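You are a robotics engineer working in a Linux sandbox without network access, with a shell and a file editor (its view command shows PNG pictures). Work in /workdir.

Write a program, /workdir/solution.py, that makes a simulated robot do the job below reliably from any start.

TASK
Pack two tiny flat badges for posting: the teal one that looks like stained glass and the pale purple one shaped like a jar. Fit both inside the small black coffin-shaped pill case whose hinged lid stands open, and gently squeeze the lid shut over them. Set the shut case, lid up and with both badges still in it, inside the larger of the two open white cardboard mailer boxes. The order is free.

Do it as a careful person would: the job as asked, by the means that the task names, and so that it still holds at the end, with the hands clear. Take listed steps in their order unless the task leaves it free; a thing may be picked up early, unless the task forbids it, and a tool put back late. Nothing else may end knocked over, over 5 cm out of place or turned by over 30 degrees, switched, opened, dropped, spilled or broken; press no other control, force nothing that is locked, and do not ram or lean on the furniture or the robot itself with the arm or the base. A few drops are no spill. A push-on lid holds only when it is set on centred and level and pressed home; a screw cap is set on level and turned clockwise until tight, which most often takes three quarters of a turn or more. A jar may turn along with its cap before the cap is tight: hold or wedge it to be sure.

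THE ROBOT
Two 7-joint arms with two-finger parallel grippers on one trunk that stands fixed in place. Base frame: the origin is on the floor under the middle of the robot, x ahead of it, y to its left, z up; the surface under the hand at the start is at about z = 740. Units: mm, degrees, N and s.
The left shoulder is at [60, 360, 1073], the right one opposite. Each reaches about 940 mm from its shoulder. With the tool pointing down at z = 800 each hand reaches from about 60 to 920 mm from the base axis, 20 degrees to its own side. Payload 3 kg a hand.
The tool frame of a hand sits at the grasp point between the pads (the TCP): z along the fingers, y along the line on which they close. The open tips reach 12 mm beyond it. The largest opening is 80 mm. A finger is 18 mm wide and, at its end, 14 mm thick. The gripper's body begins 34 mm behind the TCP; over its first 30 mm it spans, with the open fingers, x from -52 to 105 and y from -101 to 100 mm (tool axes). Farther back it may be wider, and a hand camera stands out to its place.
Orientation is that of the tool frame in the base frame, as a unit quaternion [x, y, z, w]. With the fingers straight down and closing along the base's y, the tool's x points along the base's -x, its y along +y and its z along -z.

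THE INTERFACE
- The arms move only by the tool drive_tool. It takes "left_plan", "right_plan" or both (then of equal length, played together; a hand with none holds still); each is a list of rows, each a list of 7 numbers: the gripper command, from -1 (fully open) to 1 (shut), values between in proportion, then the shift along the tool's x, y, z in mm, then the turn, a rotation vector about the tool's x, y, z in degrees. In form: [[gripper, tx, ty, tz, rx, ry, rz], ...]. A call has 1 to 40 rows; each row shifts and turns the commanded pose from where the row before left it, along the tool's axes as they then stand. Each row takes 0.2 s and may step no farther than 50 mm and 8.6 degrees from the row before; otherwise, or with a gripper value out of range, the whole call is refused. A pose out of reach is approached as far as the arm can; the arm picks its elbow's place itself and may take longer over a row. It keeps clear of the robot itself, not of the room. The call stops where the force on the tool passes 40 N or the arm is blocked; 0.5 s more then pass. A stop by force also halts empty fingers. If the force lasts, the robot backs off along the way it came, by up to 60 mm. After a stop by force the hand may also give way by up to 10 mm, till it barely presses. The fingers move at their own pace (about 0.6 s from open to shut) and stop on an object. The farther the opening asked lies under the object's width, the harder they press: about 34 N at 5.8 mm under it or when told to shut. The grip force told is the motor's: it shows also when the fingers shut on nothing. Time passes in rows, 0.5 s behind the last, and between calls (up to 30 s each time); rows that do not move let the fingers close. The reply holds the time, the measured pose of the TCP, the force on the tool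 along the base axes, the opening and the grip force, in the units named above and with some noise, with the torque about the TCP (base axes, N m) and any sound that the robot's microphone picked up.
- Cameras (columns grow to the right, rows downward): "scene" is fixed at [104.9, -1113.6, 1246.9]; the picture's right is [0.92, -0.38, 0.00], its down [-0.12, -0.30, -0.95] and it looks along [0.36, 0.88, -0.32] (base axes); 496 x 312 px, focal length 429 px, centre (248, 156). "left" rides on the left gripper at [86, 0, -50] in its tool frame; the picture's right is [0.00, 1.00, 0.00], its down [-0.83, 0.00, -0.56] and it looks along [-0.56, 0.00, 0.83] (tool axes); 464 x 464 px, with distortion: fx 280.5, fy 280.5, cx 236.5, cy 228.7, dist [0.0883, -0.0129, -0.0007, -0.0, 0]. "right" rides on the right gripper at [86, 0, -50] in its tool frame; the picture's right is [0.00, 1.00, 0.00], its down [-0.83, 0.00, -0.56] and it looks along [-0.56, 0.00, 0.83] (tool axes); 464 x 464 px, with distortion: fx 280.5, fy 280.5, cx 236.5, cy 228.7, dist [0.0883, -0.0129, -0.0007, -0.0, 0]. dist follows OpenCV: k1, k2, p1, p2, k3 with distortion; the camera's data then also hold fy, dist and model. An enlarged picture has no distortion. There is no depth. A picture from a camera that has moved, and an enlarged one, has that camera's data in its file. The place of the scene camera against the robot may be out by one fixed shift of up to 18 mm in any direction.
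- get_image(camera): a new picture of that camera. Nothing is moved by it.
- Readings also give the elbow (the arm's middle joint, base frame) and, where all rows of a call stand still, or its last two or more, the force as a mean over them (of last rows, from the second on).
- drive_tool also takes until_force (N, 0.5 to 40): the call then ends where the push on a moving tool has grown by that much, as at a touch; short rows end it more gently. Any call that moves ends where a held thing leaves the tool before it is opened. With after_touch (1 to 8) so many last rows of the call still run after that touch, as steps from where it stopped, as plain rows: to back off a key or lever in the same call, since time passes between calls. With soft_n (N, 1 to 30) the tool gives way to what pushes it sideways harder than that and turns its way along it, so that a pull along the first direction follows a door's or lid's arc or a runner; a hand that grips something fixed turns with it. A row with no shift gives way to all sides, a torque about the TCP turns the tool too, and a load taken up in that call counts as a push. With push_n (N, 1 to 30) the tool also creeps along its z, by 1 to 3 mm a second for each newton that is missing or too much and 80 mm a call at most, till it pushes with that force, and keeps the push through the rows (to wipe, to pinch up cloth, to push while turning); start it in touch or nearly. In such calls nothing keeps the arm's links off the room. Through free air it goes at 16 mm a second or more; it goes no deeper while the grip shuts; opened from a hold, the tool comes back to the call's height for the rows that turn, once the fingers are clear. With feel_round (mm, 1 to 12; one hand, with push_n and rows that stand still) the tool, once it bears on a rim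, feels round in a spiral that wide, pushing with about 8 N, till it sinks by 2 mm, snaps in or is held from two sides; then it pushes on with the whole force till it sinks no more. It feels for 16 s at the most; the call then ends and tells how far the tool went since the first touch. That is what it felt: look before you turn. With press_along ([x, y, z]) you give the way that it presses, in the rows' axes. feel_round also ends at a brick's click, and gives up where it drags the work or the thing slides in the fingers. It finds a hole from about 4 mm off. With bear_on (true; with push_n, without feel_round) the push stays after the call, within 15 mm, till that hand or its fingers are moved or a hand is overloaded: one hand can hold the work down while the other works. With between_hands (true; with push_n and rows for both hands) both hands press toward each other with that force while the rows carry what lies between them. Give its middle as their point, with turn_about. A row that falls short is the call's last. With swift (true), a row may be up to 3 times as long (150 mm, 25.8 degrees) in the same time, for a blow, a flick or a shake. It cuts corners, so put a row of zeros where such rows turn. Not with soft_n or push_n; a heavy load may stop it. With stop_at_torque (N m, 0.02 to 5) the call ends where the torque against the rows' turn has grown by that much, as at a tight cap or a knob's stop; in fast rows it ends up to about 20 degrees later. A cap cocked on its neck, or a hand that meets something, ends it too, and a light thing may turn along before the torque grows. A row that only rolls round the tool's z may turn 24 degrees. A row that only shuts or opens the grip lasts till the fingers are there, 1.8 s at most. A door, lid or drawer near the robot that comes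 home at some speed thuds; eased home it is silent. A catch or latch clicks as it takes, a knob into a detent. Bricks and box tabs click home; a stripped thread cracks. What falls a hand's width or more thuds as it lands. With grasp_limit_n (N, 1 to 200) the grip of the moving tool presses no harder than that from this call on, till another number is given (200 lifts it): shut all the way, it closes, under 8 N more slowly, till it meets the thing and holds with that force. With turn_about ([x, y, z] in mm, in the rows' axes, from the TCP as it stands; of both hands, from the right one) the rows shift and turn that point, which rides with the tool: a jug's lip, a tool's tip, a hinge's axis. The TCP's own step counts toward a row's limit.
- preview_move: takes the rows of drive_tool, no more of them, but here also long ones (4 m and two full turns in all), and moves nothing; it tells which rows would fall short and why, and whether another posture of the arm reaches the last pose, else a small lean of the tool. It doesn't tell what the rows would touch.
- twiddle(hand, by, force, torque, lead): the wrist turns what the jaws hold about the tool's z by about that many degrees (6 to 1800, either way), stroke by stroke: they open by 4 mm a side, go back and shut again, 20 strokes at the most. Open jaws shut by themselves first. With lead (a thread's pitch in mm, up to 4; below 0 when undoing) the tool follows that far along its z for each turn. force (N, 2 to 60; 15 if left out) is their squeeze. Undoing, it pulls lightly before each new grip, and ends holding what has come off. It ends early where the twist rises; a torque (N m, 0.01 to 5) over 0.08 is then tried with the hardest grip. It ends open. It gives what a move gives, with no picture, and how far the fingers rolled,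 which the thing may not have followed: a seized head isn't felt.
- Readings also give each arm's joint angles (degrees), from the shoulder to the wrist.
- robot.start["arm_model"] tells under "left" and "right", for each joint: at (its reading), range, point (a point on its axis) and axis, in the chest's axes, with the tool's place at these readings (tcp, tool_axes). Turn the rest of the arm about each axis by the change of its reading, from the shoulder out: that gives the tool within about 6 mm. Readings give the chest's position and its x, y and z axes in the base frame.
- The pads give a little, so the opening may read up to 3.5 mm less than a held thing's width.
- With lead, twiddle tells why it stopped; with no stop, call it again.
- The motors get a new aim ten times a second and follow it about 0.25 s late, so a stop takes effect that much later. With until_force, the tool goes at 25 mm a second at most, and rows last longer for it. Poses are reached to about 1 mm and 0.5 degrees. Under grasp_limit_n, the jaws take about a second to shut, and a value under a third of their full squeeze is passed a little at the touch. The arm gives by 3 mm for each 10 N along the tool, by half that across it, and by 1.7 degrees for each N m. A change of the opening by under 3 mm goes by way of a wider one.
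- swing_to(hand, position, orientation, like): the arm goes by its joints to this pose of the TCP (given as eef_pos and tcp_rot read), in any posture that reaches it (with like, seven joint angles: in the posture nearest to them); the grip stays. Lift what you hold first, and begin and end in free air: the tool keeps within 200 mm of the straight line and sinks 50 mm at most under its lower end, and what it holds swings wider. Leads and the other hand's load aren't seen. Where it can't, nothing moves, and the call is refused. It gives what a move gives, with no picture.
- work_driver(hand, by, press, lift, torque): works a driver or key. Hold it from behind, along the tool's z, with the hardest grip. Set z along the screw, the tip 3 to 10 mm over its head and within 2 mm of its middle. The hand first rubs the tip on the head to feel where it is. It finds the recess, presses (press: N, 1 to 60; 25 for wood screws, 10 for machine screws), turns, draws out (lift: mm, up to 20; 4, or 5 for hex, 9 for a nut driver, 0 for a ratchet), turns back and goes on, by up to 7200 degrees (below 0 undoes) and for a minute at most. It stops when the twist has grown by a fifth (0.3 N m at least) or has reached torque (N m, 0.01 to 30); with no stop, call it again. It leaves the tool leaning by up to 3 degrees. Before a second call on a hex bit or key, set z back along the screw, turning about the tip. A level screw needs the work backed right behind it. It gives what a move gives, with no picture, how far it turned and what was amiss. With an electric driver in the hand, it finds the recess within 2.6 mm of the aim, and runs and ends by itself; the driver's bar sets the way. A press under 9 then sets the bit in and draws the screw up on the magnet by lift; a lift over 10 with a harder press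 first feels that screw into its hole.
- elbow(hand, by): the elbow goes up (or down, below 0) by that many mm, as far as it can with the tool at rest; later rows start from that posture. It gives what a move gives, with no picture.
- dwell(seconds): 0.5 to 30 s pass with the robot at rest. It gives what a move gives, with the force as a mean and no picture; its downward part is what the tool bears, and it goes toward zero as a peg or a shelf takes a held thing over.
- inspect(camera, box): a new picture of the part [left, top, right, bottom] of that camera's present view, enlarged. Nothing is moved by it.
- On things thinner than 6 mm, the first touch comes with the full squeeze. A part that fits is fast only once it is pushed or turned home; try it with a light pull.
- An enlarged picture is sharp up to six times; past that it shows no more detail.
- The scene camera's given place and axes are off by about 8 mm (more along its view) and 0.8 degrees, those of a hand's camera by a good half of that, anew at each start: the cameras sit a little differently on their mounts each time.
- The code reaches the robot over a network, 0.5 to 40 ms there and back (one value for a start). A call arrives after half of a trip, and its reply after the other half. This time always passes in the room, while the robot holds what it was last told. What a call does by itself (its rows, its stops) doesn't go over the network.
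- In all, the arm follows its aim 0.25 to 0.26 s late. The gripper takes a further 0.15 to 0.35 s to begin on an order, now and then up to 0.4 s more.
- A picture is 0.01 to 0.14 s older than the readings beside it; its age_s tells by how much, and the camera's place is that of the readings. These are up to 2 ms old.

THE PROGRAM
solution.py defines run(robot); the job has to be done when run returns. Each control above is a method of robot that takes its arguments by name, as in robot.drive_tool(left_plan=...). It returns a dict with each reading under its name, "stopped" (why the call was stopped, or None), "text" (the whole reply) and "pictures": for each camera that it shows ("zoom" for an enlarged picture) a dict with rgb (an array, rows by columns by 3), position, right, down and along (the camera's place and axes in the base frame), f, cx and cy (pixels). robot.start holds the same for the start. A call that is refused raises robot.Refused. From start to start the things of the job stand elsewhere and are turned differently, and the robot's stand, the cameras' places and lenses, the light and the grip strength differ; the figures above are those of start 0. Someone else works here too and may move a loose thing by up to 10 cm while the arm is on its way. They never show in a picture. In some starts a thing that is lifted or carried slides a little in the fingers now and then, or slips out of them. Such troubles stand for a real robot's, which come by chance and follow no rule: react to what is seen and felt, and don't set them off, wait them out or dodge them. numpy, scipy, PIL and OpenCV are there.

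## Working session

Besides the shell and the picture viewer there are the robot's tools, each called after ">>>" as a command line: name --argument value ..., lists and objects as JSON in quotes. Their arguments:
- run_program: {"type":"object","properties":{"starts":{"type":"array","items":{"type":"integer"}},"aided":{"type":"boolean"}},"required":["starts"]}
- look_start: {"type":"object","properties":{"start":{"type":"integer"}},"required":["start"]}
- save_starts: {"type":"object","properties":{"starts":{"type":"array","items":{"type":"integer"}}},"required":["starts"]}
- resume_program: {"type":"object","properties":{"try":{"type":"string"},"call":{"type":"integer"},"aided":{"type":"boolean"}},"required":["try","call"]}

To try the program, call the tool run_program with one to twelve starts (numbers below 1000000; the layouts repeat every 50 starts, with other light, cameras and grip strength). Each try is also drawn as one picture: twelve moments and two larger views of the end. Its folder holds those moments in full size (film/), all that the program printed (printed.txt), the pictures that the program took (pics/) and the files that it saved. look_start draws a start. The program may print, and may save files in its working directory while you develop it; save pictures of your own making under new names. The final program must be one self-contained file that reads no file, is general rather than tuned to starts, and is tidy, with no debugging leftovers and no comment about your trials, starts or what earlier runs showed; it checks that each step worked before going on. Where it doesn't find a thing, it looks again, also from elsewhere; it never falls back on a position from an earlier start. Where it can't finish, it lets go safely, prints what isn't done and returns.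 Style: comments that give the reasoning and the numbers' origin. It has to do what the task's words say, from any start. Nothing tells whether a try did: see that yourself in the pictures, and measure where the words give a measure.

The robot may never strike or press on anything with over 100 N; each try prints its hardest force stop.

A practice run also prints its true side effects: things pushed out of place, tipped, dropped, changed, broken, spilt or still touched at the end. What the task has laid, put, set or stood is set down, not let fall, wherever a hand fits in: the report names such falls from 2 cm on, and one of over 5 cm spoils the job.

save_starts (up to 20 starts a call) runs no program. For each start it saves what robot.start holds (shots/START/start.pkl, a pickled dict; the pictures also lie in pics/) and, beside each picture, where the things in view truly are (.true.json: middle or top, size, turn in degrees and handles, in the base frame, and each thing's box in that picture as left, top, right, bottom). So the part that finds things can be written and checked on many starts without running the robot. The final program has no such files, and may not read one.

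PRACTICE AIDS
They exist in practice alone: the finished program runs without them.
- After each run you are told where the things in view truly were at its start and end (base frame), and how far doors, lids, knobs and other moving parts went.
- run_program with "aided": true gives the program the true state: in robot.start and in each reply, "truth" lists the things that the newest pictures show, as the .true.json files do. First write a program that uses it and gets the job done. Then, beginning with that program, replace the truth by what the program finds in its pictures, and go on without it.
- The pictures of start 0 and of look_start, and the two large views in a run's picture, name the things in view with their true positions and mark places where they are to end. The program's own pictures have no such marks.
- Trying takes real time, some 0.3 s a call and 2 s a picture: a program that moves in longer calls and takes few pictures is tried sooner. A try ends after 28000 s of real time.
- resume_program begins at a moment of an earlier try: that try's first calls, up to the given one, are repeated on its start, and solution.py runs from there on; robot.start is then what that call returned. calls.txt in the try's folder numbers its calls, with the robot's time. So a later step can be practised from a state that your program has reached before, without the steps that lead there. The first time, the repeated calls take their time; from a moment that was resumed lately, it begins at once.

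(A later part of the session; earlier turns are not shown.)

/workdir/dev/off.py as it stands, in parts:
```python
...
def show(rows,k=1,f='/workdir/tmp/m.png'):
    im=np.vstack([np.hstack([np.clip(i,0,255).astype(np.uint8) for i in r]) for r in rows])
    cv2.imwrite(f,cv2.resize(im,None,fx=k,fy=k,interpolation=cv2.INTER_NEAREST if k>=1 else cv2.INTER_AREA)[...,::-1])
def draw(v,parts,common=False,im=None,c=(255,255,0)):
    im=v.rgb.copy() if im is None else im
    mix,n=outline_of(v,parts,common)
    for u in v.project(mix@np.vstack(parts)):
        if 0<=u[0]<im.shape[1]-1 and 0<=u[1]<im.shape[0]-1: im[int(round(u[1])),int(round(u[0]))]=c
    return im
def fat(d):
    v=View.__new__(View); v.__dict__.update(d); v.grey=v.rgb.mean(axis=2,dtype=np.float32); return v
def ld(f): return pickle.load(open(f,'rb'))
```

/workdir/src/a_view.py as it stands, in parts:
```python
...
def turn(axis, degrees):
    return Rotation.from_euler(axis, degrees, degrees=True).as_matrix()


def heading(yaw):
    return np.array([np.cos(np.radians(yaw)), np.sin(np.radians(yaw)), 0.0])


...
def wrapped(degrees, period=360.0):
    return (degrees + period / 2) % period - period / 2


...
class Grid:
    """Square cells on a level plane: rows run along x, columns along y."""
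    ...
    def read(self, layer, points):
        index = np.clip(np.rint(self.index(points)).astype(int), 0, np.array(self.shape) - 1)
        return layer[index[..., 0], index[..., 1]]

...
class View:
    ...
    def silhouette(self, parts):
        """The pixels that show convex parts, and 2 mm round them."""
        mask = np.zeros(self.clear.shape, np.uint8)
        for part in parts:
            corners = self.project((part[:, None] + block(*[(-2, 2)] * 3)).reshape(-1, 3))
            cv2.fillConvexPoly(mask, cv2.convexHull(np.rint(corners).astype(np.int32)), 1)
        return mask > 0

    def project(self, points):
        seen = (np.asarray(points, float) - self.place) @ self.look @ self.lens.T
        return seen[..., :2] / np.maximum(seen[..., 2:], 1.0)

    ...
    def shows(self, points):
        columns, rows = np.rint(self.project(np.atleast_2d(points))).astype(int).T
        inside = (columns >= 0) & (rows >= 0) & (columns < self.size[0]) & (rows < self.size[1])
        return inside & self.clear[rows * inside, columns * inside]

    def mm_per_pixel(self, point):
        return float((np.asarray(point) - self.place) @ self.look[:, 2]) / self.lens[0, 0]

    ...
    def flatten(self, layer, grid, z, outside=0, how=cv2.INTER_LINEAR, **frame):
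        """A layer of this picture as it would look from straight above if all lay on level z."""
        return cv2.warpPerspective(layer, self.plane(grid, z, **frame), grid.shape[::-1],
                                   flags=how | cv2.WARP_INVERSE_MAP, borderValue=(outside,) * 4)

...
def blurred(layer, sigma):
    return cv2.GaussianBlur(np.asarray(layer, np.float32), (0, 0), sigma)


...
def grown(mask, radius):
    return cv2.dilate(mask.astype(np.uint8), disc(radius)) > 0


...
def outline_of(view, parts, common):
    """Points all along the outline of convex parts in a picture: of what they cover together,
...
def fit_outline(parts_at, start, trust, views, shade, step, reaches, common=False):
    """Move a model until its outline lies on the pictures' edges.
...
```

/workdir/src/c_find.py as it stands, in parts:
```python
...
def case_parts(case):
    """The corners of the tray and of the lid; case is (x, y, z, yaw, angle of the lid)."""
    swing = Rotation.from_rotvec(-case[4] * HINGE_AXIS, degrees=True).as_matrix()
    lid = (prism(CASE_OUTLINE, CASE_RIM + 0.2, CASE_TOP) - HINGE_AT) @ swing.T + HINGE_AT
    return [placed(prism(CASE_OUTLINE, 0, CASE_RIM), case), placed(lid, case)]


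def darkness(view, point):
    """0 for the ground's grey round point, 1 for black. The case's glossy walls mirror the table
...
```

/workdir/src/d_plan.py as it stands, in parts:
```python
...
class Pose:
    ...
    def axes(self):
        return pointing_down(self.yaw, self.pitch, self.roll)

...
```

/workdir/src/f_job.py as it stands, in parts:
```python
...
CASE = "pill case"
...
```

```bash
cd /workdir; grep -v "^ *[0-9]* \[.*stops so far: [0-9]*, the hardest at [0-9]* N$" runs/013_start2/log.txt | cut -c1-190; grep -n "limit" runs/013_start2/moves.txt | cut -c1-150
```

```text
#0 survey
   [637.4  86.6 740.  173.5 114.4] {'teal badge': array([ 412.9, -262.9,  740. ,  -85.6]), 'jar badge': array([ 439.1, -206.2,  740. ,  -17.9])} [ 750.5 -211.1  763.2   47.7]
#48 pick_badge teal badge
   way right 270 0 0.0 38 14
   51 sight teal badge [ 413.7 -262.4  740.   -85.6]  ([413.0, -262.0, 741.0], 93.0, 0, False)
   53 sight teal badge [ 413.4 -262.3  740.   -85.6]  ([413.0, -262.0, 741.0], 93.0, 0, False)
      55 [413.6, -261.9, 752.4] 37.7 stopped in row 10 (rig..touch
   grip [ 413.6 -261.9  752.4] 23.2
#59 lay_badge right
   way right 180 0.0 0.0 26 25
   62 sight pill case [637.4  86.5 740.  173.3 119.7] 0.73 ([636.0, 86.0, 748.0], 180.0, 0, 115.0)
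   64 sight pill case [636.9  85.6 740.  173.6 109.1] 0.79 ([636.0, 86.0, 748.0], 180.0, 0, 115.0)
   slid None
#64 put_down right
      68 [413.1, -261.9, 752.8] 23.0 stopped in row 37 (rig..touch
   73 sight teal badge [ 412.9 -262.6  740.   -85.6]  ([412.0, -262.0, 741.0], 105.0, 0, False)
#73 pick_badge teal badge
   way right 270 0 0.0 38 14
   76 sight teal badge [ 412.7 -262.5  740.   -85.6]  ([412.0, -262.0, 741.0], 105.0, 0, False)
   78 sight teal badge [ 412.3 -262.7  740.   -85.6]  ([412.0, -262.0, 741.0], 105.0, 0, False)
      80 [412.2, -262.9, 752.2] 38.3 stopped in row 10 (rig..touch
   grip [ 412.2 -262.9  752.2] 23.2
#84 lay_badge right
   way right 180 0.0 0.0 26 23
   87 sight pill case [637.3  86.5 740.  173.3 119.7] 0.72 ([636.0, 86.0, 748.0], 180.0, 0, 115.0)
   89 sight pill case [637.5  85.8 740.  173.7 106.8] 0.75 ([636.0, 86.0, 748.0], 180.0, 0, 115.0)
   slid -0.5
      91 [637.5, 80.3, 755.4] 23.2 stopped in row 17 (rig..touch
   95 sight pill case [637.2  83.6 740.  172.8 119.2] 0.78 ([636.0, 83.0, 748.0], 180.0, 0, 115.0)
   lies_in True ([637.0, 78.0, 744.0], -86.0, 0, False)
#95 pick_badge jar badge
   way right 180 0 0.0 38 22
   98 sight jar badge [ 440.2 -206.5  740.   -17.9]  ([439.0, -206.0, 741.0], -8.0, 0, False)
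   100 sight jar badge [ 440.6 -206.6  740.   -17.9]  ([439.0, -206.0, 741.0], -8.0, 0, False)
      102 [440.5, -206.4, 752.4] 38.2 stopped in row 7 (righ..touch
   grip [ 440.4 -206.3  752.3] 15.8
   !! the jar badge slipped out of the fingers
#106 look_round jar badge
   115 sight jar badge [ 457.2 -217.1  740.   -11.7]  ([457.0, -217.0, 741.0], 2.0, 0, False)
#115 pick_badge jar badge
   way right 195 0 0.0 38 17
   118 sight jar badge [ 458.8 -216.4  740.   -11.7]  ([457.0, -217.0, 741.0], 2.0, 0, False)
   120 sight jar badge [ 459.1 -216.2  740.   -11.7]  ([457.0, -217.0, 741.0], 2.0, 0, False)
      122 [459.5, -215.1, 752.2] 37.9 stopped in row 9 (right hand): the force on the tool passed its limit at 40 N (the readings are from after the stop); the commanded pose is now the meas
   grip [ 459.5 -215.1  752.3] 15.8
#126 lay_badge right
   way right 180 0.0 0.0 26 23
   129 sight pill case [636.9  83.5 740.  172.8 120. ] 0.75 ([636.0, 83.0, 748.0], 180.0, 0, 115.0)
   131 sight pill case [636.8  82.5 740.  173.1 111.3] 0.78 ([636.0, 83.0, 748.0], 180.0, 0, 115.0)
   slid 0.0
      133 [636.8, 78.6, 758.2] 15.8 stopped in row 13 (rig..touch
   137 sight pill case [637.2  83.5 740.  172.9 119. ] 0.73 ([636.0, 83.0, 748.0], 180.0, 0, 115.0)
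   lies_in True ([635.0, 79.0, 747.0], -168.0, 0, False)
#137 squeeze_lid
   way right -85 0 25 80 29
   140 sight pill case [637.1  84.3 740.  172.7 118.7] 0.82 ([636.0, 83.0, 748.0], 180.0, 0, 115.0)
   142 sight pill case [637.4  84.9 740.  173.1 121.8] 0.65 ([636.0, 83.0, 748.0], 180.0, 0, 115.0)
      149 [629.5, 71.6, 768.2] 42.9 heard: click
   153 sight pill case [639.4  84.3 740.  173.4   6. ] 0.91 ([638.0, 85.0, 748.0], 180.0, 0, 0.0)
#153 lift_case
   way right -99 0.0 0.0 58 16
   156 sight pill case [639.8  84.5 740.  173.3   6.1] 0.87 ([638.0, 85.0, 748.0], 180.0, 0, 0.0)
   158 sight pill case [639.9  84.5 740.  173.1   5.6] 0.89 ([638.0, 85.0, 748.0], 180.0, 0, 0.0)
   grip [640.5  79.3 763.2] 39.6
#163 stow_case right
   166 box (array([ 750.6, -211.4,  763.2,   47.8]), np.float64(0.9775280898876404))
   slid -1.0
   168 box (array([ 750.6, -211.8,  763.4,   47.8]), np.float64(0.9880952380952381))
   slid -1.0
      171 [754.6, -207.5, 797.6] 39.6 stopped in row 17 (rig..touch
81:122 199.6 r 14 [459.5, -215.1, 752.2] 37.9 0.1 [0.2, -0.8, -0.2] stopped in row 9 (right hand): the force on the tool passed its limit at 40 N (the
```

View /workdir/runs/013_start2/film.png

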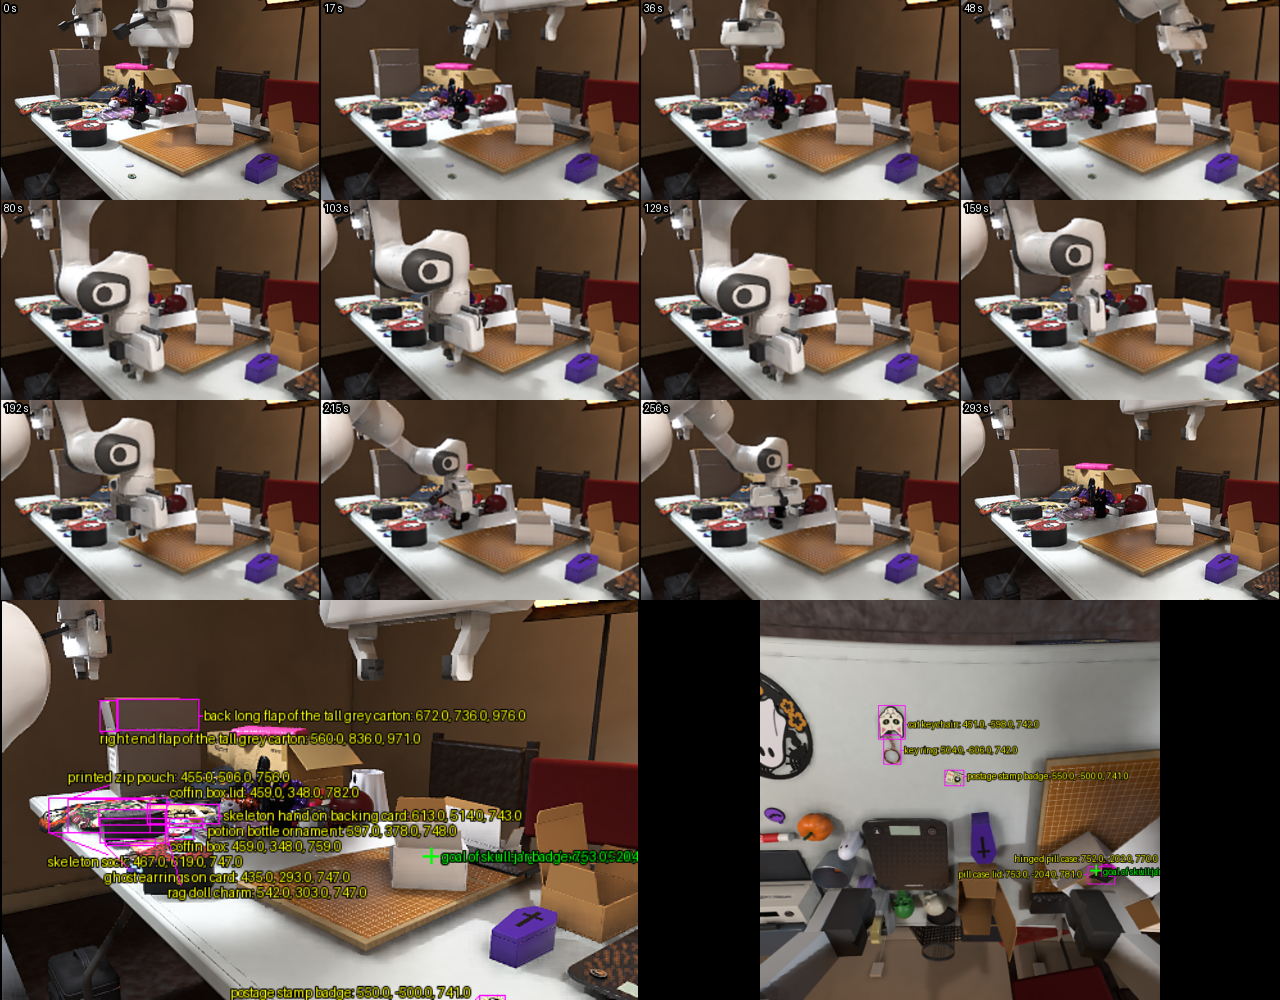

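```bash
cd /workdir && cat > dev/lg.sh <<'E'
# compact log: sh dev/lg.sh RUN [from] [to]
grep -v "^ *[0-9]* \[.*stops so far: [0-9]*, the hardest at [0-9]* N$" /workdir/runs/$1/log.txt | sed 's/array//g; s/np.float64//g; s/  */ /g; s/\.0\b//g; s/, False)/)/; s/stops so far: [0-9]*, the hardest at [0-9]* N//' | cut -c1-170 | sed -n "${2:-1},${3:-400}p"
E
sh dev/lg.sh 013_start13 1 62; echo; grep -B3 -A0 " r [0-9]* \[.*\] [0-9]\.[0-9] " runs/013_start13/moves.txt | cut -c1-250 | head -8;  sed -n '/^102 /,/^107 /p' runs/013_start2/moves.txt | cut -c1-250
```

```text
#0 survey
 [745. 105. 740. 340.7 115.8] {'teal badge': ([ 553.7, -364.8, 740. , 33.7]), 'jar badge': ([ 485.4, -126.3, 740. , 57.7])} [ 801.5 -160.2 760.6 47.7]
#48 slide_case
 drag None
 drag ('right', 330, 0, 0, 80, (([709. , 111. , 740. , 340.7, 115.8]), ([673. , 117. , 740. , 340.7, 115.8])))
 51 sight pill case [745.2 106.1 740. 340.6 114.6] 0.89 ([746, 106, 748], -13, 0, 115)
 53 sight pill case [744.7 106.3 740. 340.9 114.3] 0.92 ([746, 106, 748], -13, 0, 115)
 61 sight pill case [684.5 122.3 740. 14.8 115. ] 0.98 ([685, 123, 748], 22, 0, 115)
#61 slide_case
 drag ('left', 180, 0, 0, 20, (([672.5, 128.3, 740. , 7.3, 115. ]), ([660.5, 134.3, 740. , -0.2, 115. ])))
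 66 sight pill case [684.8 122.2 740. 14.6 120.9] 0.72 ([685, 123, 748], 22, 0, 115)
 68 sight pill case [684.8 121.9 740. 14.1 120. ] 0.62 ([685, 123, 748], 22, 0, 115)
 76 sight pill case [663.2 120. 740. 1.5 120.4] 0.68 ([664, 121, 748], 8, 0, 115)
#76 pick_badge teal badge
 way right 0 0 0 38 34
 81 sight teal badge [ 552.7 -365.6 740. 33.7] ([553, -365, 741], 38, 0)
 83 sight teal badge [ 552.7 -365.9 740. 33.7] ([553, -365, 741], 38, 0)
 85 [552.3, -365.6, 752.4] 37.7 stopped in row 9 (righ..touch
 grip [ 551.8 -366.1 752.4] 18.4
#89 lay_badge right
 way right 180 0 0 26 26
 92 sight pill case [664. 120.9 740. 1.9 119.2] 0.69 ([664, 121, 748], 8, 0, 115)
 94 sight pill case None ([664, 121, 748], 8, 0, 115)
 !! the pill case does not show where it was
#94 look_round pill case
 103 sight pill case [663.7 120.7 740. 1.7 115.2] 0.85 ([664, 121, 748], 8, 0, 115)
#103 lay_badge right
 way right 180 0 0 26 26
 106 sight pill case [663.7 120.8 740. 1.9 118.9] 0.68 ([664, 121, 748], 8, 0, 115)
 108 sight pill case None ([664, 121, 748], 8, 0, 115)
 !! the pill case does not show where it was
#108 look_round pill case
 117 sight pill case [663.8 120.8 740. 1.7 115.3] 0.86 ([664, 121, 748], 8, 0, 115)
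#117 lay_badge right
 way right 0 0 0 26 26
 120 sight pill case [663.7 120.7 740. 1.8 114.6] 0.95 ([664, 121, 748], 8, 0, 115)
 122 sight pill case [663.4 120.5 740. 1.9 114.7] 0.95 ([664, 121, 748], 8, 0, 115)
 slid -2.5
 124 [663.1, 125.4, 761.2] 18.4 stopped in row 8 (righ..touch
 128 sight pill case [664.4 121.6 740. 2.1 114.6] 0.96 ([665, 122, 748], 9, 0, 115)
 lies_in True ([666, 128, 744], 11, 0)
#128 pick_badge jar badge
 way right 0 0 0 29 16
 131 sight jar badge [ 485.1 -128. 740. 57.7] ([485, -127, 741], -107, 0)
 133 sight jar badge [ 484.6 -128.7 740. 57.7] ([485, -127, 741], -107, 0)
 135 [483.9, -127.7, 752.5] 28.5 stopped in row 7 (righ..touch
 grip [ 484.7 -127.9 752.6] 15.9
#139 lay_badge right
 way right 180 0 0 26 25
 140 [605.3, 44.1, 837.6] 0 stopped in row 16 (right hand): the held thing left the tool; the commanded pose is now the measured one
 !! the jar badge slipped out of the fingers
#140 look_round jar badge
 151 sight jar badge None ([558, -28, 760], -54, 0)
#151 survey
 [664. 120.5 740. 2.8 114.6] {'jar badge': None} [ 801.9 -160.2 759.8 47.7]
#199 survey
 247 box (([ 803. , -160.7, 758.1, 47.8]), (0.9805825242718447))
 [663.9 120.7 740. 2.4 114.8] {'jar badge': None} [ 803. -160.7 758.1 47.8]
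#247 survey
 [664. 120.6 740. 2.5 114.8] {'jar badge': None} [ 801.7 -160.4 760.1 47.7]

136 222.5 r 4 [484.7, -127.9, 752.6] 15.9 9.1 [0.2, 0.1, -0.3]
138 224.1 r 5 [483.4, -127.9, 777.3] 15.9 9.0 [1.1, 0.4, 0.1]
139 225.0 r 2 [484.1, -128.0, 791.8] 15.9 9.7 [0.0, -0.9, -0.3]
140 228.6 r 20 [605.3, 44.1, 837.6] 0.0 13.3 [-0.8, 0.9, -0.2] stopped in row 16 (right hand): the held thing left the tool; the commanded pose is now the measured one
102 166.7 r 14 [440.5, -206.4, 752.4] 38.2 0.0 [-0.1, 0.0, -0.6] stopped in row 7 (righ..touch
103 169.8 r 4 [440.4, -206.3, 752.3] 15.8 8.2 [-1.2, -0.5, 0.9]
105 171.4 r 5 [440.9, -206.3, 777.0] 15.8 8.1 [-0.5, -0.3, -1.5]
106 172.3 r 2 [440.9, -206.4, 791.8] 13.1 0.1 [-0.3, -0.3, -0.4]
107 179.3 r 32 [443.1, -208.1, 963.4] 79.9 0.2 [-0.3, -0.3, 0.2]
```

```bash
cd /workdir && sh dev/lg.sh 013_start0
```

```text
#0 survey
 [563.1 122. 740. -5.2 115.3] {'teal badge': ([ 461.7, -345.2, 740. , 32.4]), 'jar badge': ([370.2, -83.3, 740. , -70.9])} [ 699.9 -160.5 761.9 47.7]
#48 slide_case
 drag ('right', 180, 0, 0, 20, (([557.1, 128. , 740. , -5.2, 115.3]), ([551.1, 134. , 740. , -5.2, 115.3])))
 51 sight pill case [561.6 121.8 740. -5.5 115.3] 0.63 ([564, 122, 748], 1, 0, 115)
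 53 sight pill case None ([564, 122, 748], 1, 0, 115)
 !! the pill case does not show where it was
#53 look_round pill case
 64 sight pill case [563.1 122. 740. -5.3 115.4] 0.79 ([564, 122, 748], 1, 0, 115)
#64 slide_case
 drag ('right', 180, 0, 0, 20, (([557.1, 128. , 740. , -5.3, 115.4]), ([551.1, 134. , 740. , -5.3, 115.4])))
 69 sight pill case [561.8 122. 740. -5.5 115.7] 0.63 ([564, 122, 748], 1, 0, 115)
 71 sight pill case None ([564, 122, 748], 1, 0, 115)
 !! the pill case does not show where it was
#71 look_round pill case
 82 sight pill case [563.1 121.9 740. -5.3 115.4] 0.79 ([564, 122, 748], 1, 0, 115)
#82 slide_case
 drag ('right', 180, 0, 0, 20, (([557.1, 127.9, 740. , -5.3, 115.4]), ([551.1, 133.9, 740. , -5.3, 115.4])))
 87 sight pill case [561.9 122. 740. -5.5 115.8] 0.65 ([564, 122, 748], 1, 0, 115)
 89 sight pill case None ([564, 122, 748], 1, 0, 115)
 !! the pill case does not show where it was
#89 look_round pill case
 100 sight pill case [563.1 122. 740. -5.3 115.3] 0.79 ([564, 122, 748], 1, 0, 115)
#100 slide_case
 drag ('right', 180, 0, 0, 20, (([557.1, 128. , 740. , -5.3, 115.3]), ([551.1, 134. , 740. , -5.3, 115.3])))
 105 sight pill case [561.9 121.9 740. -5.4 116.3] 0.68 ([564, 122, 748], 1, 0, 115)
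 107 sight pill case None ([564, 122, 748], 1, 0, 115)
 !! the pill case does not show where it was
#107 look_round pill case
 118 sight pill case [563.2 121.8 740. -5.3 115.3] 0.79 ([564, 122, 748], 1, 0, 115)
#118 slide_case
 drag ('right', 180, 0, 0, 20, (([557.2, 127.8, 740. , -5.3, 115.3]), ([551.2, 133.8, 740. , -5.3, 115.3])))
 123 sight pill case [562. 122. 740. -5.4 116.4] 0.67 ([564, 122, 748], 1, 0, 115)
 125 sight pill case [562.9 122.5 740. -4.6 113.4] 0.6 ([564, 122, 748], 1, 0, 115)
 133 sight pill case [552.2 130.2 740. -3.2 116.3] 0.68 ([554, 131, 748], 4, 0, 115)
#133 pick_badge teal badge
 way right 15 0 0 38 18
 136 sight teal badge [ 461.3 -345.6 740. 32.4] ([462, -345, 741], -150, 0)
 138 sight teal badge [ 461. -346.1 740. 32.4] ([462, -345, 741], -150, 0)
 140 [460.5, -346.3, 752.1] 37.6 stopped in row 7 (righ..touch
 grip [ 460.5 -346.3 752.1] 19
#144 lay_badge right
 way right 180 0 0 26 43
 147 sight pill case [551.9 130.3 740. -3.2 115.7] 0.64 ([554, 131, 748], 4, 0, 115)
 149 sight pill case None ([554, 131, 748], 4, 0, 115)
 !! the pill case does not show where it was
#149 look_round pill case
 158 sight pill case [552.9 130.4 740. -3.2 116.1] 0.89 ([554, 131, 748], 4, 0, 115)
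#158 lay_badge right
 way right 180 0 0 26 43
 161 sight pill case [551.9 130.4 740. -3.3 115.7] 0.6 ([554, 131, 748], 4, 0, 115)
 163 sight pill case None ([554, 131, 748], 4, 0, 115)
 !! the pill case does not show where it was
#163 look_round pill case
 172 sight pill case [552.8 130.4 740. -3.2 116. ] 0.9 ([554, 131, 748], 4, 0, 115)
#172 lay_badge right
 way right 0 0 0 26 46
 175 sight pill case [552.8 130.4 740. -3.3 115. ] 0.88 ([554, 131, 748], 4, 0, 115)
 177 sight pill case [551.9 130.6 740. -2.8 113.4] 0.85 ([554, 131, 748], 4, 0, 115)
 slid -6.5
 178 [549.5, 136.8, 768.2] 18.6 stopped in row 6 (righ..touch
 !! the right hand met something at [550. 137. 768.]
#178 lay_badge right
 way right 180 0 0 26 43
 179 [550.9, 136.7, 842.5] 10.7 heard: thud stopped in row 16 (right hand): the held thing left the tool; the commanded pose is now the measured one
 !! the teal badge slipped out of the fingers
#179 look_round teal badge
 190 sight teal badge [565.4 203.4 740. 4.9] ([565, 204, 741], -169, 0)
#190 pick_badge teal badge
 way left 240 0 0 38 15
 193 sight teal badge [565.5 204.9 740. 4.9] ([565, 204, 741], -169, 0)
 195 sight teal badge [564.6 205. 740. 4.9] ([565, 204, 741], -169, 0)
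 197 [564.8, 204.6, 752.4] 38.6 stopped in row 8 (left..touch
 grip [564.8 204.6 752.5] 21.6
#201 lay_badge left
 way left 0 0 0 26 47
 204 sight pill case [552.8 130.8 740. -3. 115.3] 0.92 ([554, 131, 748], 4, 0, 115)
 206 sight pill case [552.3 130.9 740. -2.6 113.7] 0.88 ([554, 131, 748], 4, 0, 115)
 slid 0
 208 [552.8, 135.7, 755.5] 21.6 stopped in row 16 (lef..touch
 212 sight pill case [552.6 130.8 740. -2.7 115.5] 0.88 ([554, 131, 748], 4, 0, 115)
 lies_in True ([553, 136, 744], -55, 0)
#212 pick_badge jar badge
 way left 0 0 0 38 19
 215 sight jar badge [370.1 -81.6 740. -70.9] ([370, -83, 741], -60, 0)
 217 sight jar badge [369.6 -80.4 740. -70.9] ([370, -83, 741], -60, 0)
 219 [368.7, -81, 752.4] 37.4 stopped in row 8 (left..touch
 grip [369.2 -81. 752.3] 15.9
#223 lay_badge left
 way left 180 0 0 26 43
 226 sight pill case [552.9 130.5 740. -2.6 115.8] 0.66 ([554, 131, 748], 4, 0, 115)
 228 sight pill case [553.6 130.7 740. -2.6 115.9] 0.56 ([554, 131, 748], 4, 0, 115)
 slid 0
 230 [553.5, 135.5, 758.4] 15.9 stopped in row 13 (lef..touch
 234 sight pill case [553.1 130.6 740. -2.6 116.4] 0.71 ([554, 131, 748], 4, 0, 115)
 lies_in True ([549, 136, 747], -164, 0)
#234 squeeze_lid
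 way left -85 0 25 80 21
 237 sight pill case [553. 130.8 740. -2.4 115.9] 0.75 ([554, 131, 748], 4, 0, 115)
 239 sight pill case [553.1 130.8 740. -2.4 116.2] 0.79 ([554, 131, 748], 4, 0, 115)
 241 [545.4, 143.3, 774.2] 73.3 stopped in row 4 (left hand): the held thing left the tool; the commanded pose is now the measured one
 247 [561.3, 144, 767.3] 37.8 heard: click
 251 sight pill case [552.1 129.9 740. -2.4 2.5] 0.69 ([552, 129, 748], 4, 0, 0.1)
#251 lift_case
 way right 81 0 0 58 25
 256 sight pill case [551.4 128.2 740. -2. 3.2] 0.82 ([552, 129, 748], 4, 0, 0.1)
 258 sight pill case [551. 128.3 740. -2.3 2.8] 0.78 ([552, 129, 748], 4, 0, 0.1)
 grip [549.8 133. 762.5] 39.8
#263 stow_case right
 266 box (([ 700.3, -160.5, 761.9, 47.7]), (0.9113924050632911))
 slid -6.5
 268 box (([ 700.1, -160.7, 762.4, 47.7]), (0.8783783783783784))
 slid -6.5
 271 [703.9, -155.9, 797.6] 39.1 stopped in row 15 (rig..touch
```

```bash
cd /workdir && cat > dev/v8.py <<'E'
exec(open('/workdir/dev/off.py').read())
ims=[]
for a in sys.argv[1:]:
    name,vs,near,res,t=ld(f'/workdir/runs/{a}_sight.pkl'); v=fat(vs[0])
    c=np.array(near,float); c[4]=115 if c[4]>50 else 0
    im=v.rgb.astype(np.float32); im=(255*(im/255)**.6); im[~v.clear]*=.6
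    ims.append(draw(v,case_parts(c),im=im.astype(np.uint8))[20:400,20:444])
show([ims[i:i+3] for i in range(0,len(ims),3)])
E
python dev/v8.py 013_start0/051 013_start0/053 013_start13/094 013_start2/062 013_start2/064 013_start0/177
```

```text
(no output)
```

View /workdir/tmp/m.png

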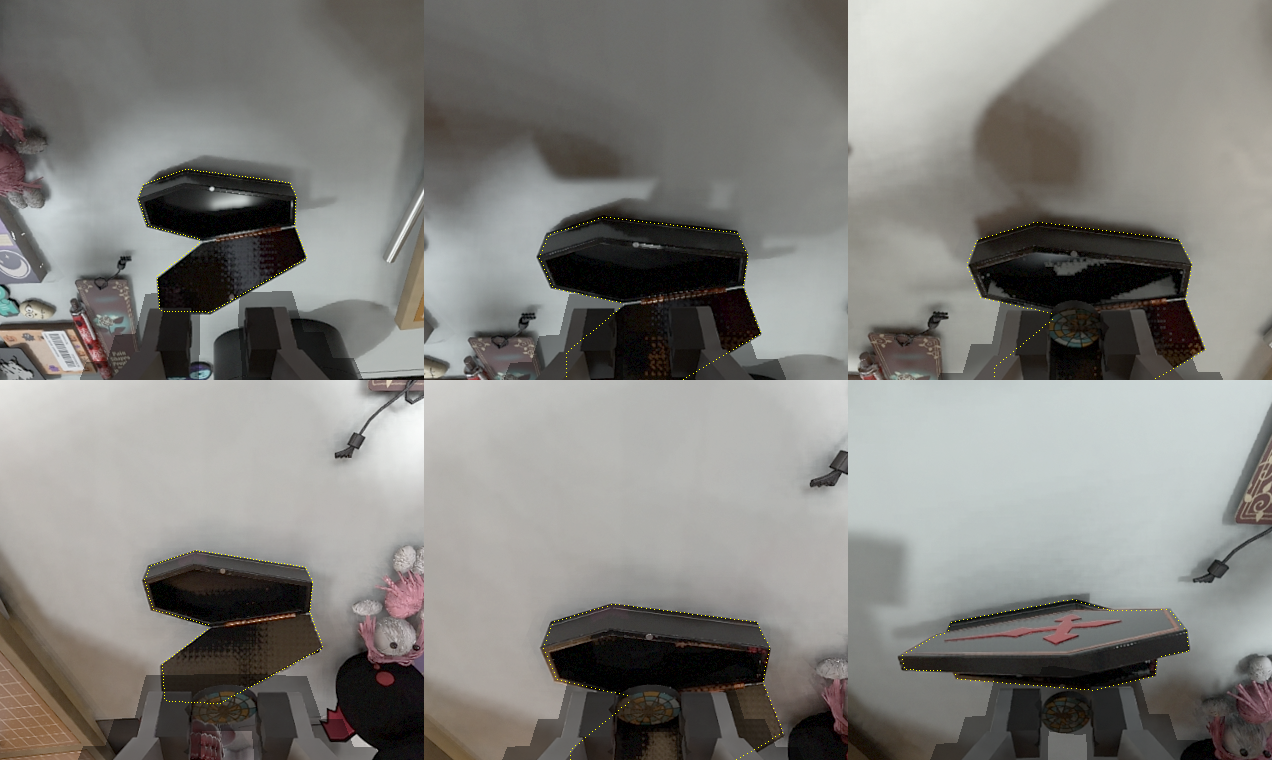

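```bash
cd /workdir && cat > dev/v9.py <<'E'
exec(open('/workdir/dev/off.py').read())
D=[]
for f in sorted(glob.glob('/workdir/runs/01[3-9]_*/*_sight.pkl')):
    name,vs,near,res,t=ld(f)
    if name==CASE and len(vs)==1 and t: 
        D.append((f[14:-10],fat(vs[0]),np.r_[t[0][:2],740,t[1]-6.6,t[3]]))
print(len(D))
rng=np.random.default_rng(0)
for trust,reaches,step in ((2,(6,3,1.5),.1),(0,(6,3,1.5),.1),(0,(4,2.5,1.5),.1),(0,(4,2.5,1.5),.05),(0,(4,2.5,1.5),.15)):
    for lo,hi in((0,140),(140,300)):
        R=[]
        for f,v,t in D:
            if lo<v.place[2]-740<hi:
                g=t+np.r_[rng.normal(0,1.2,2),0,rng.normal(0,1),0]
                c,s=fit_outline(case_parts,g,(8,8,0,8,trust),[v],lambda v:darkness(v,g),step,reaches)
                R.append([c[0]-t[0],c[1]-t[1],wrapped(c[3]-t[3]),s])
        R=np.array(R); print(trust,reaches,step,lo,len(R),R.mean(0),R.std(0),abs(R[:,:3]).max(0),np.sort(R[:,3])[:4])
E
python dev/v9.py
```

```text
54
2 (6, 3, 1.5) 0.1 0 25 [ 0.29  0.08 -0.35  0.68] [1.82 0.63 1.08 0.18] [4.74 1.87 3.32] [0.39 0.41 0.43 0.44]
2 (6, 3, 1.5) 0.1 140 29 [-0.47 -0.15 -0.13  0.75] [1.29 0.55 0.41 0.1 ] [2.36 1.29 0.8 ] [0.61 0.62 0.64 0.64]
0 (6, 3, 1.5) 0.1 0 25 [ 0.36  0.13 -0.23  0.68] [1.8  0.61 1.05 0.17] [4.79 1.89 2.96] [0.42 0.42 0.45 0.47]
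0 (6, 3, 1.5) 0.1 140 29 [-0.42 -0.08  0.01  0.75] [1.42 0.6  0.4  0.1 ] [2.56 1.45 0.7 ] [0.63 0.64 0.64 0.65]
0 (4, 2.5, 1.5) 0.1 0 25 [-0.07  0.07  0.02  0.68] [1.29 0.61 0.66 0.17] [2.16 1.88 1.54] [0.42 0.45 0.48 0.49]
0 (4, 2.5, 1.5) 0.1 140 29 [-0.44 -0.12 -0.02  0.75] [1.38 0.57 0.38 0.1 ] [2.4  1.45 0.74] [0.61 0.62 0.64 0.65]
0 (4, 2.5, 1.5) 0.05 0 25 [ 0.24  0.1  -0.16  0.69] [1.44 0.58 0.83 0.17] [2.6  1.7  1.61] [0.42 0.45 0.48 0.5 ]
0 (4, 2.5, 1.5) 0.05 140 29 [-0.43 -0.12 -0.    0.75] [1.37 0.56 0.39 0.1 ] [2.34 1.45 0.71] [0.61 0.64 0.64 0.65]
0 (4, 2.5, 1.5) 0.15 0 25 [-0.24  0.06  0.12  0.68] [1.23 0.6  0.68 0.16] [2.16 1.88 1.55] [0.42 0.48 0.48 0.5 ]
0 (4, 2.5, 1.5) 0.15 140 29 [-0.44 -0.13  0.02  0.74] [1.45 0.54 0.4  0.11] [2.56 1.22 0.78] [0.6  0.61 0.64 0.64]
```

```bash
cd /workdir && cat > dev/v10.py <<'E'
exec(open('/workdir/dev/off.py').read())
ims=[]
for a in sys.argv[1:]:
    name,vs,near,res,t=ld(f'/workdir/runs/{a}_sight.pkl'); v=fat(vs[0])
    g=np.array(near,float); g[4]=115 if g[4]>50 else 0
    c,s=fit_outline(case_parts,g,(8,8,0,8,0),[v],lambda v:darkness(v,g),.1,(4,2.5,1.5))
    print(a,c,s,t)
    m=v.project(c[:3]+[0,0,15]); x0,y0=int(m[0])-105,int(m[1])-55
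    k=3; im=cv2.resize((255*(v.rgb[y0:y0+140,x0:x0+210]/255)**.6).astype(np.uint8),None,fx=k,fy=k,interpolation=cv2.INTER_CUBIC)
    P=case_parts(c); mix,n=outline_of(v,P,False)
    for u in (v.project(mix@np.vstack(P))-[x0,y0]+.5)*k-.5: cv2.circle(im,tuple(np.rint(u).astype(int).tolist()),1,(255,255,0),-1)
    ims.append(im)
show([ims[i:i+2] for i in range(0,len(ims),2)])
E
python dev/v10.py 013_start0/051 013_start0/053 013_start2/062 013_start2/064
```

```text
013_start0/051 [561.6  121.79 740.    -5.54 115.  ] 0.6140350877192983 ([564.0, 122.0, 748.0], 1.0, 0, 115.0)
013_start0/053 [565.84 122.84 740.    -5.92 115.  ] 0.44537815126050423 ([564.0, 122.0, 748.0], 1.0, 0, 115.0)
013_start2/062 [637.64  86.44 740.   173.74 115.  ] 0.7350993377483444 ([636.0, 86.0, 748.0], 180.0, 0, 115.0)
013_start2/064 [636.91  85.76 740.   173.58 115.  ] 0.8037383177570093 ([636.0, 86.0, 748.0], 180.0, 0, 115.0)
```

View /workdir/tmp/m.png

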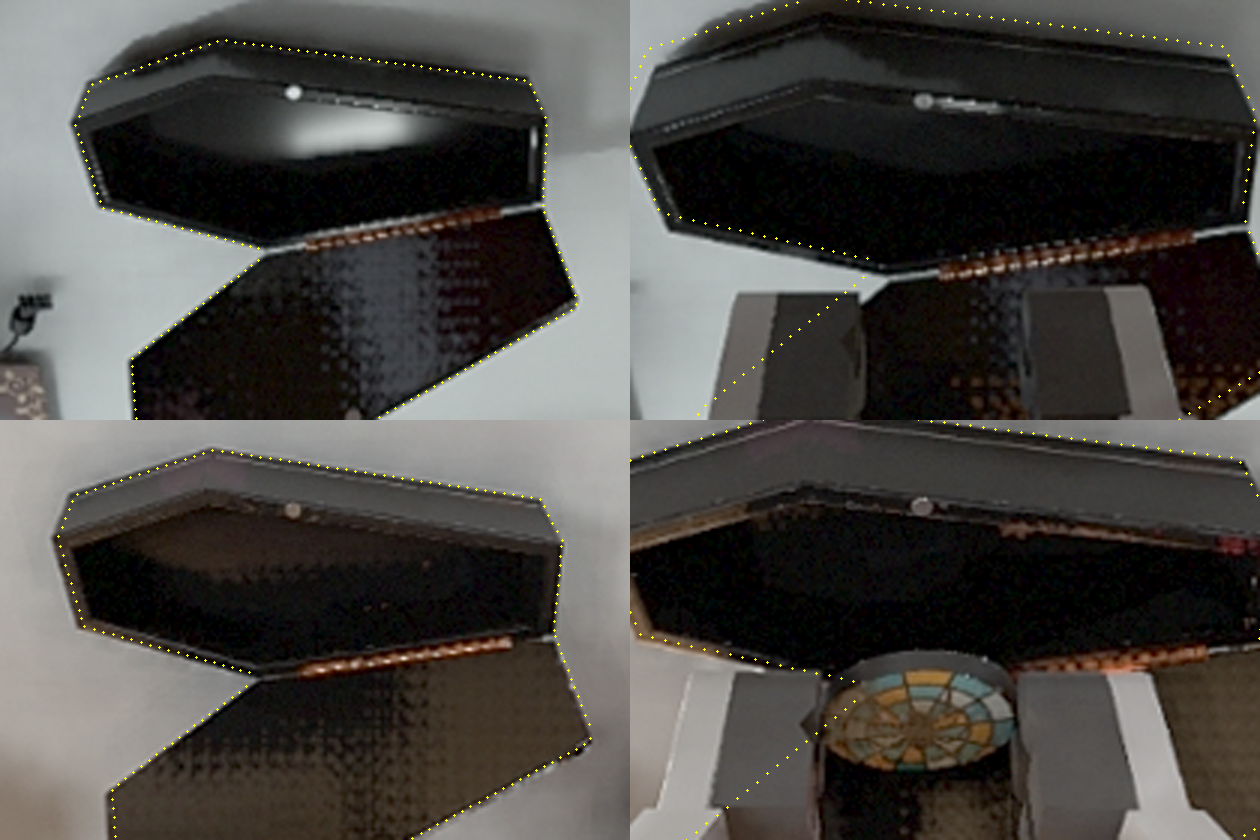

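```bash
cd /workdir && cat > dev/v11.py <<'E'
exec(open('/workdir/dev/v9.py').read().split('for trust')[0])
def stands(view,case):
    inside=view.silhouette(case_parts(case)); px=1/view.mm_per_pixel(case[:3])
    core=~grown(~inside,4*px)&view.clear; ring=grown(inside,6*px)&~inside&view.clear
    d=np.clip(darkness(view,case),0,.75)/.75
    return d[core].mean()-d[ring].mean()
for sh in (0,4,8,15,30,60):
    R=[]
    for f,v,t in D:
        if v.place[2]-740<140:
            for a in range(0,360,90): R.append(stands(v,t+np.r_[sh*heading(a+20),0,0]))
    print(sh,np.nanpercentile(R,[0,10,50,90,100]))
for z0 in (0,1,2):
    def parts(c):
        P=case_parts(c); P[0][:6,2]+=z0; return P
    R=[]
    for f,v,t in D:
        if v.place[2]-740>140:
            c,s=fit_outline(parts,t,(8,8,0,8,0),[v],lambda v:darkness(v,t),.1,(4,2.5,1.5))
            e=(c-t)[:3]@turn('z',t[3]); cam=(v.place-t[:3])@turn('z',t[3])
            R.append([e[0],e[1],s,cam[0]>30,cam[0]<-30])
    R=np.array(R); print(z0,[(R[m,:3].mean(0),R[m,:3].std(0)) for m in (R[:,3]>0,R[:,4]>0,R[:,3]+R[:,4]==0)])
E
python dev/v11.py
```

```text
54
0 [0.37 0.51 0.61 0.77 0.79]
4 [0.23 0.46 0.59 0.72 0.81]
8 [0.11 0.32 0.48 0.65 0.76]
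15 [-0.    0.16  0.35  0.49  0.59]
30 [-0.15 -0.03  0.15  0.32  0.42]
60 [-0.35 -0.25 -0.11  0.24  0.48]
0 [(array([-1.46, -0.51,  0.69]), array([0.69, 0.25, 0.05])), (array([-0.68, -0.39,  0.93]), array([0.32, 0.19, 0.04])), (array([-1.19, -0.16,  0.75]), array([0.74, 1.01, 0.06]))]
1 [(array([-1.43, -0.3 ,  0.66]), array([0.72, 0.43, 0.03])), (array([-0.77, -0.47,  0.92]), array([0.28, 0.26, 0.02])), (array([-1.17, -0.05,  0.74]), array([0.75, 1.13, 0.05]))]
2 [(array([-1.39, -0.3 ,  0.63]), array([0.77, 0.44, 0.05])), (array([-0.84, -0.42,  0.85]), array([0.27, 0.12, 0.08])), (array([-1.16,  0.01,  0.73]), array([0.75, 1.33, 0.06]))]
```

```bash
cd /workdir && cat > dev/v11.py <<'E'
exec(open('/workdir/dev/v9.py').read().split('for trust')[0])
def shown(view,case,tol=2.0,step=.1):
    P=case_parts(case); mix,n=outline_of(view,P,False); pts=mix@np.vstack(P); ok=view.shows(pts)
    px=view.project(pts[ok]); n=n[ok]*tol/view.mm_per_pixel(case[:3]); d=blurred(darkness(view,case),.7)
    a,b=cv2.remap(d,np.float32([px-n,px+n]),None,cv2.INTER_LINEAR)
    return ((a-b>step)&(a>.3)).mean()
for lab,fn in (('fit',lambda v,g:fit_outline(case_parts,g,(8,8,0,8,0),[v],lambda v:darkness(v,g),.1,(2.5,1.5))[1]),('shown',shown),('shown2.5',lambda v,g:shown(v,g,2.5,.15))):
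  for lo,hi in((0,140),(140,300)):
    for sh in (1,4,8,30,60):
        R=[]
        for f,v,t in D:
            if lo<v.place[2]-740<hi:
                t=t+np.r_[-.9*heading(t[3]),0,0]
                for a in range(0,360,120): R.append(fn(v,t+np.r_[sh*heading(a+20),0,0]))
        print(lab,lo,sh,np.nanpercentile(R,[0,10,50,90,100]))
E
python dev/v11.py
```

```text
54
fit 0 1 [0.45 0.5  0.66 0.93 0.95]
fit 0 4 [0.29 0.41 0.65 0.93 0.96]
fit 0 8 [0.07 0.15 0.33 0.78 0.96]
fit 0 30 [0.   0.05 0.14 0.21 0.27]
fit 0 60 [0.   0.03 0.09 0.24 0.44]
fit 140 1 [0.6  0.64 0.72 0.93 0.98]
fit 140 4 [0.37 0.64 0.71 0.92 0.99]
fit 140 8 [0.07 0.22 0.39 0.84 0.96]
fit 140 30 [0.   0.04 0.09 0.18 0.23]
fit 140 60 [0.   0.02 0.07 0.15 0.26]
shown 0 1 [0.5  0.58 0.85 0.95 0.98]
shown 0 4 [0.08 0.16 0.48 0.74 0.88]
shown 0 8 [0.03 0.09 0.29 0.46 0.65]
shown 0 30 [0.   0.04 0.09 0.21 0.35]
shown 0 60 [0.   0.02 0.08 0.16 0.26]
shown 140 1 [0.64 0.74 0.94 0.99 1.  ]
shown 140 4 [0.14 0.27 0.5  0.67 0.9 ]
shown 140 8 [0.01 0.1  0.29 0.4  0.62]
shown 140 30 [0.   0.01 0.07 0.17 0.22]
shown 140 60 [0.   0.02 0.06 0.15 0.27]
shown2.5 0 1 [0.5  0.58 0.87 0.95 0.99]
shown2.5 0 4 [0.08 0.18 0.5  0.77 0.91]
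shown2.5 0 8 [0.01 0.08 0.25 0.48 0.72]
shown2.5 0 30 [0.   0.04 0.09 0.18 0.38]
shown2.5 0 60 [0.   0.02 0.07 0.16 0.29]
shown2.5 140 1 [0.69 0.74 0.94 0.99 1.  ]
shown2.5 140 4 [0.12 0.34 0.58 0.72 0.99]
shown2.5 140 8 [0.01 0.11 0.3  0.43 0.66]
shown2.5 140 30 [0.   0.   0.07 0.17 0.22]
shown2.5 140 60 [0.   0.01 0.06 0.14 0.2 ]
```

```bash
cd /workdir && cat > dev/v5.py <<'E'
exec(open('/workdir/dev/off.py').read())
rows=[[],[]]
for f in sys.argv[1:]:
    a,b,shape=ld(f'/workdir/runs/{f}_slid.pkl'); a,b=fat(a),fat(b)
    for r,v in zip(rows,(a,b)):
        im=v.rgb[275:400,170:300] if np.ptp(shape[:,0])<40 else v.rgb[130:430,80:392]
        r.append(cv2.resize((255*(im/255)**.7).astype(np.uint8),(260,250),interpolation=cv2.INTER_CUBIC))
show(rows)
E
ls runs/013_*/*slid.pkl | cut -c6-22 | tr '\n' ' '; python dev/v5.py 013_start2/064 013_start0/177 013_start13/122 013_start0/228 013_start0/266
```

```text
013_start0/177_sl 013_start0/206_sl 013_start0/228_sl 013_start0/266_sl 013_start0/268_sl 013_start13/122_s 013_start2/064_sl 013_start2/089_sl 013_start2/131_sl 013_start2/166_sl 013_start2/168_sl 
```

View /workdir/tmp/m.png

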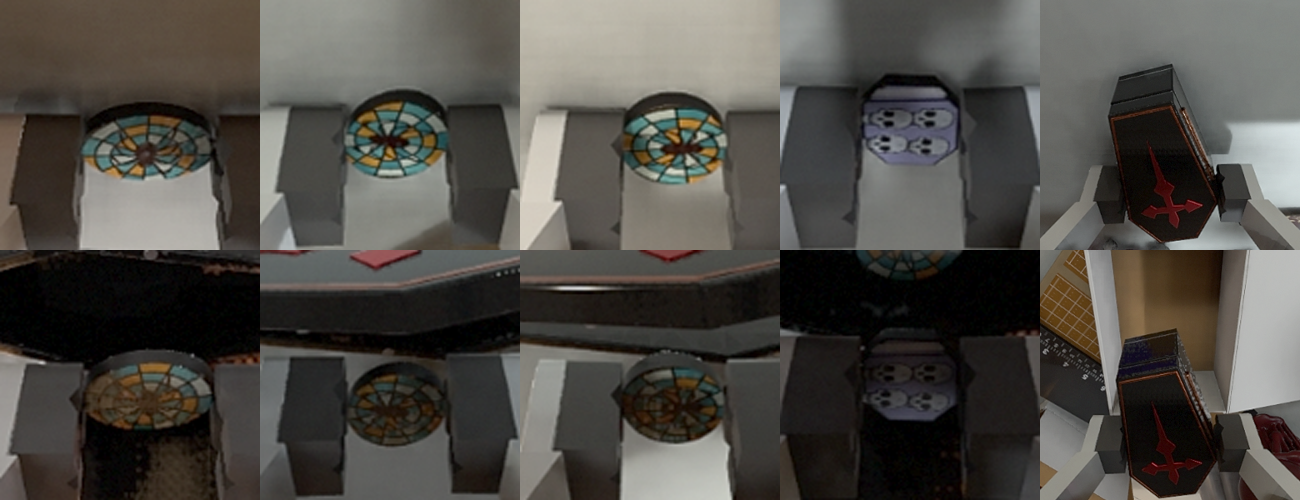

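```bash
cd /workdir && cat > dev/v4.py <<'E'
exec(open('/workdir/dev/off.py').read())
for f in sorted(glob.glob(f'/workdir/runs/{sys.argv[1]}*/*_slid.pkl')):
    a,b,shape=ld(f); a,b=fat(a),fat(b)
    half=(0.35*np.ptp(shape[:,:2],axis=0)).clip(0,20); top=shape[:,2].min()
    def lay(v):
        l=np.log(v.rgb.astype(np.float32)+10); l+=2*(l-l.mean(axis=2,keepdims=True)); return l-blurred(l,4)
    pat=a.flatten(lay(a),Grid(-half,half,.5),0,axes=a.axes,origin=a.tcp+a.axes[:,2]*top)
    out=[]; lb=lay(b)
    for tilt in range(-20,21,5):
      for rot in range(-24,25,4):
        fl=b.flatten(lb,Grid(-half-[14,2],half+[14,2],.5),0,axes=b.axes@turn('y',tilt)@turn('z',rot),origin=b.tcp+b.axes[:,2]*top)
        m=cv2.matchTemplate(fl,pat,cv2.TM_CCOEFF_NORMED).max(axis=1); out.append((tilt,rot,round(float(m.max()),2),float(m.argmax()*.5-14)))
    print(f[14:-9],sorted(out,key=lambda o:-o[2])[:2],[o for o in out if o[:2]==(0,0)])
E
python dev/v4.py 013
```

```text
013_start0/177 [(0, -4, 0.75, -6.0), (0, -8, 0.7, -6.0)] [(0, 0, 0.65, -6.5)]
013_start0/206 [(0, 0, 0.55, 0.0), (0, -4, 0.5, -0.5)] [(0, 0, 0.55, 0.0)]
013_start0/228 [(0, 0, 0.7, 0.0), (0, -4, 0.59, 0.0)] [(0, 0, 0.7, 0.0)]
013_start0/266 [(0, 0, 0.78, -6.5), (0, 4, 0.7, -6.5)] [(0, 0, 0.78, -6.5)]
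013_start0/268 [(0, 0, 0.78, -6.5), (0, 4, 0.71, -6.5)] [(0, 0, 0.78, -6.5)]
013_start13/122 [(0, -4, 0.72, -3.0), (0, 0, 0.65, -2.5)] [(0, 0, 0.65, -2.5)]
013_start2/064 [(0, -12, 0.76, 0.0), (0, -8, 0.67, 0.0)] [(0, 0, 0.32, 0.0)]
013_start2/089 [(0, 0, 0.68, -0.5), (0, -4, 0.59, -0.5)] [(0, 0, 0.68, -0.5)]
013_start2/131 [(0, 0, 0.4, 0.0), (0, -4, 0.37, 0.0)] [(0, 0, 0.4, 0.0)]
013_start2/166 [(0, 0, 0.82, -1.0), (-5, 0, 0.61, -2.0)] [(0, 0, 0.82, -1.0)]
013_start2/168 [(0, 0, 0.79, -1.0), (-5, 0, 0.62, -1.5)] [(0, 0, 0.79, -1.0)]
```

```bash
cd /workdir && ls runs/013_start13/pics | wc -l; ls runs/013_start13/pics | grep png | tr '\n' ' ' | cut -c1-1500; cat $(ls runs/013_start13/pics/*.json | sed -n 5p) | tr -d ' \n' | cut -c1-500; head -5 runs/013_start13/calls.txt | cut -c1-200
```

```text
230
000_left.png 000_right.png 000_scene.png 007_left.png 009_left.png 012_left.png 014_left.png 016_left.png 019_left.png 021_left.png 023_left.png 026_left.png 028_left.png 032_right.png 034_right.png 036_right.png 039_right.png 041_right.png 043_right.png 046_right.png 048_right.png 051_right.png 053_right.png 055_right.png 061_right.png 063_right.png 073_right.png 080_left.png 082_left.png 092_left.png 098_right.png 101_right.png 106_right.png 112_right.png 114_right.png 118_right.png 121_right.png 125_right.png 128_right.png 130_right.png 134_right.png 137_right.png 141_right.png 144_right.png 146_right.png 153_right.png 157_right.png 159_right.png 163_right.png 173_left.png 176_left.png 179_left.png 186_left.png 188_left.png 190_left.png 192_left.png 194_left.png 196_left.png 199_left.png 201_left.png 203_left.png 205_left.png 208_right.png 210_right.png 212_right.png 215_right.png 217_right.png 219_right.png 221_right.png 223_right.png 225_right.png 227_right.png 229_right.png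 238_left.png 240_left.png 242_left.png 244_left.png 246_left.png 248_left.png 250_left.png 252_left.png 254_left.png 256_left.png 260_right.png 262_right.png 264_right.png 266_right.png 268_right.png 270_right.png 272_right.png 274_right.png 277_right.png 279_right.png 281_right.png 289_left.png 291_left.png 293_left.png 295_left.png 297_left.png 299_left.png 301_left.png 303_left.png 305_left.png 307_left.png 311_right.png 313_right.png 315_right.png 317_right.png 319_right.png 321_right.png 323_rig
{"position":[419.9,89.4,1089.5],"right":[0.0022,1.0,0.002],"down":[0.9875,-0.0025,0.1581],"along":[0.1581,0.0016,-0.9875],"f":280.5,"cx":236.5,"cy":228.7,"fy":280.5,"dist":[0.0883,-0.0129,-0.0007,-0.0,0],"model":"radial","age_s":0.028}
1 2.5 s drive_tool
2 3.5 s drive_tool
3 6.0 s drive_tool
4 6.9 s drive_tool
5 9.0 s drive_tool
```

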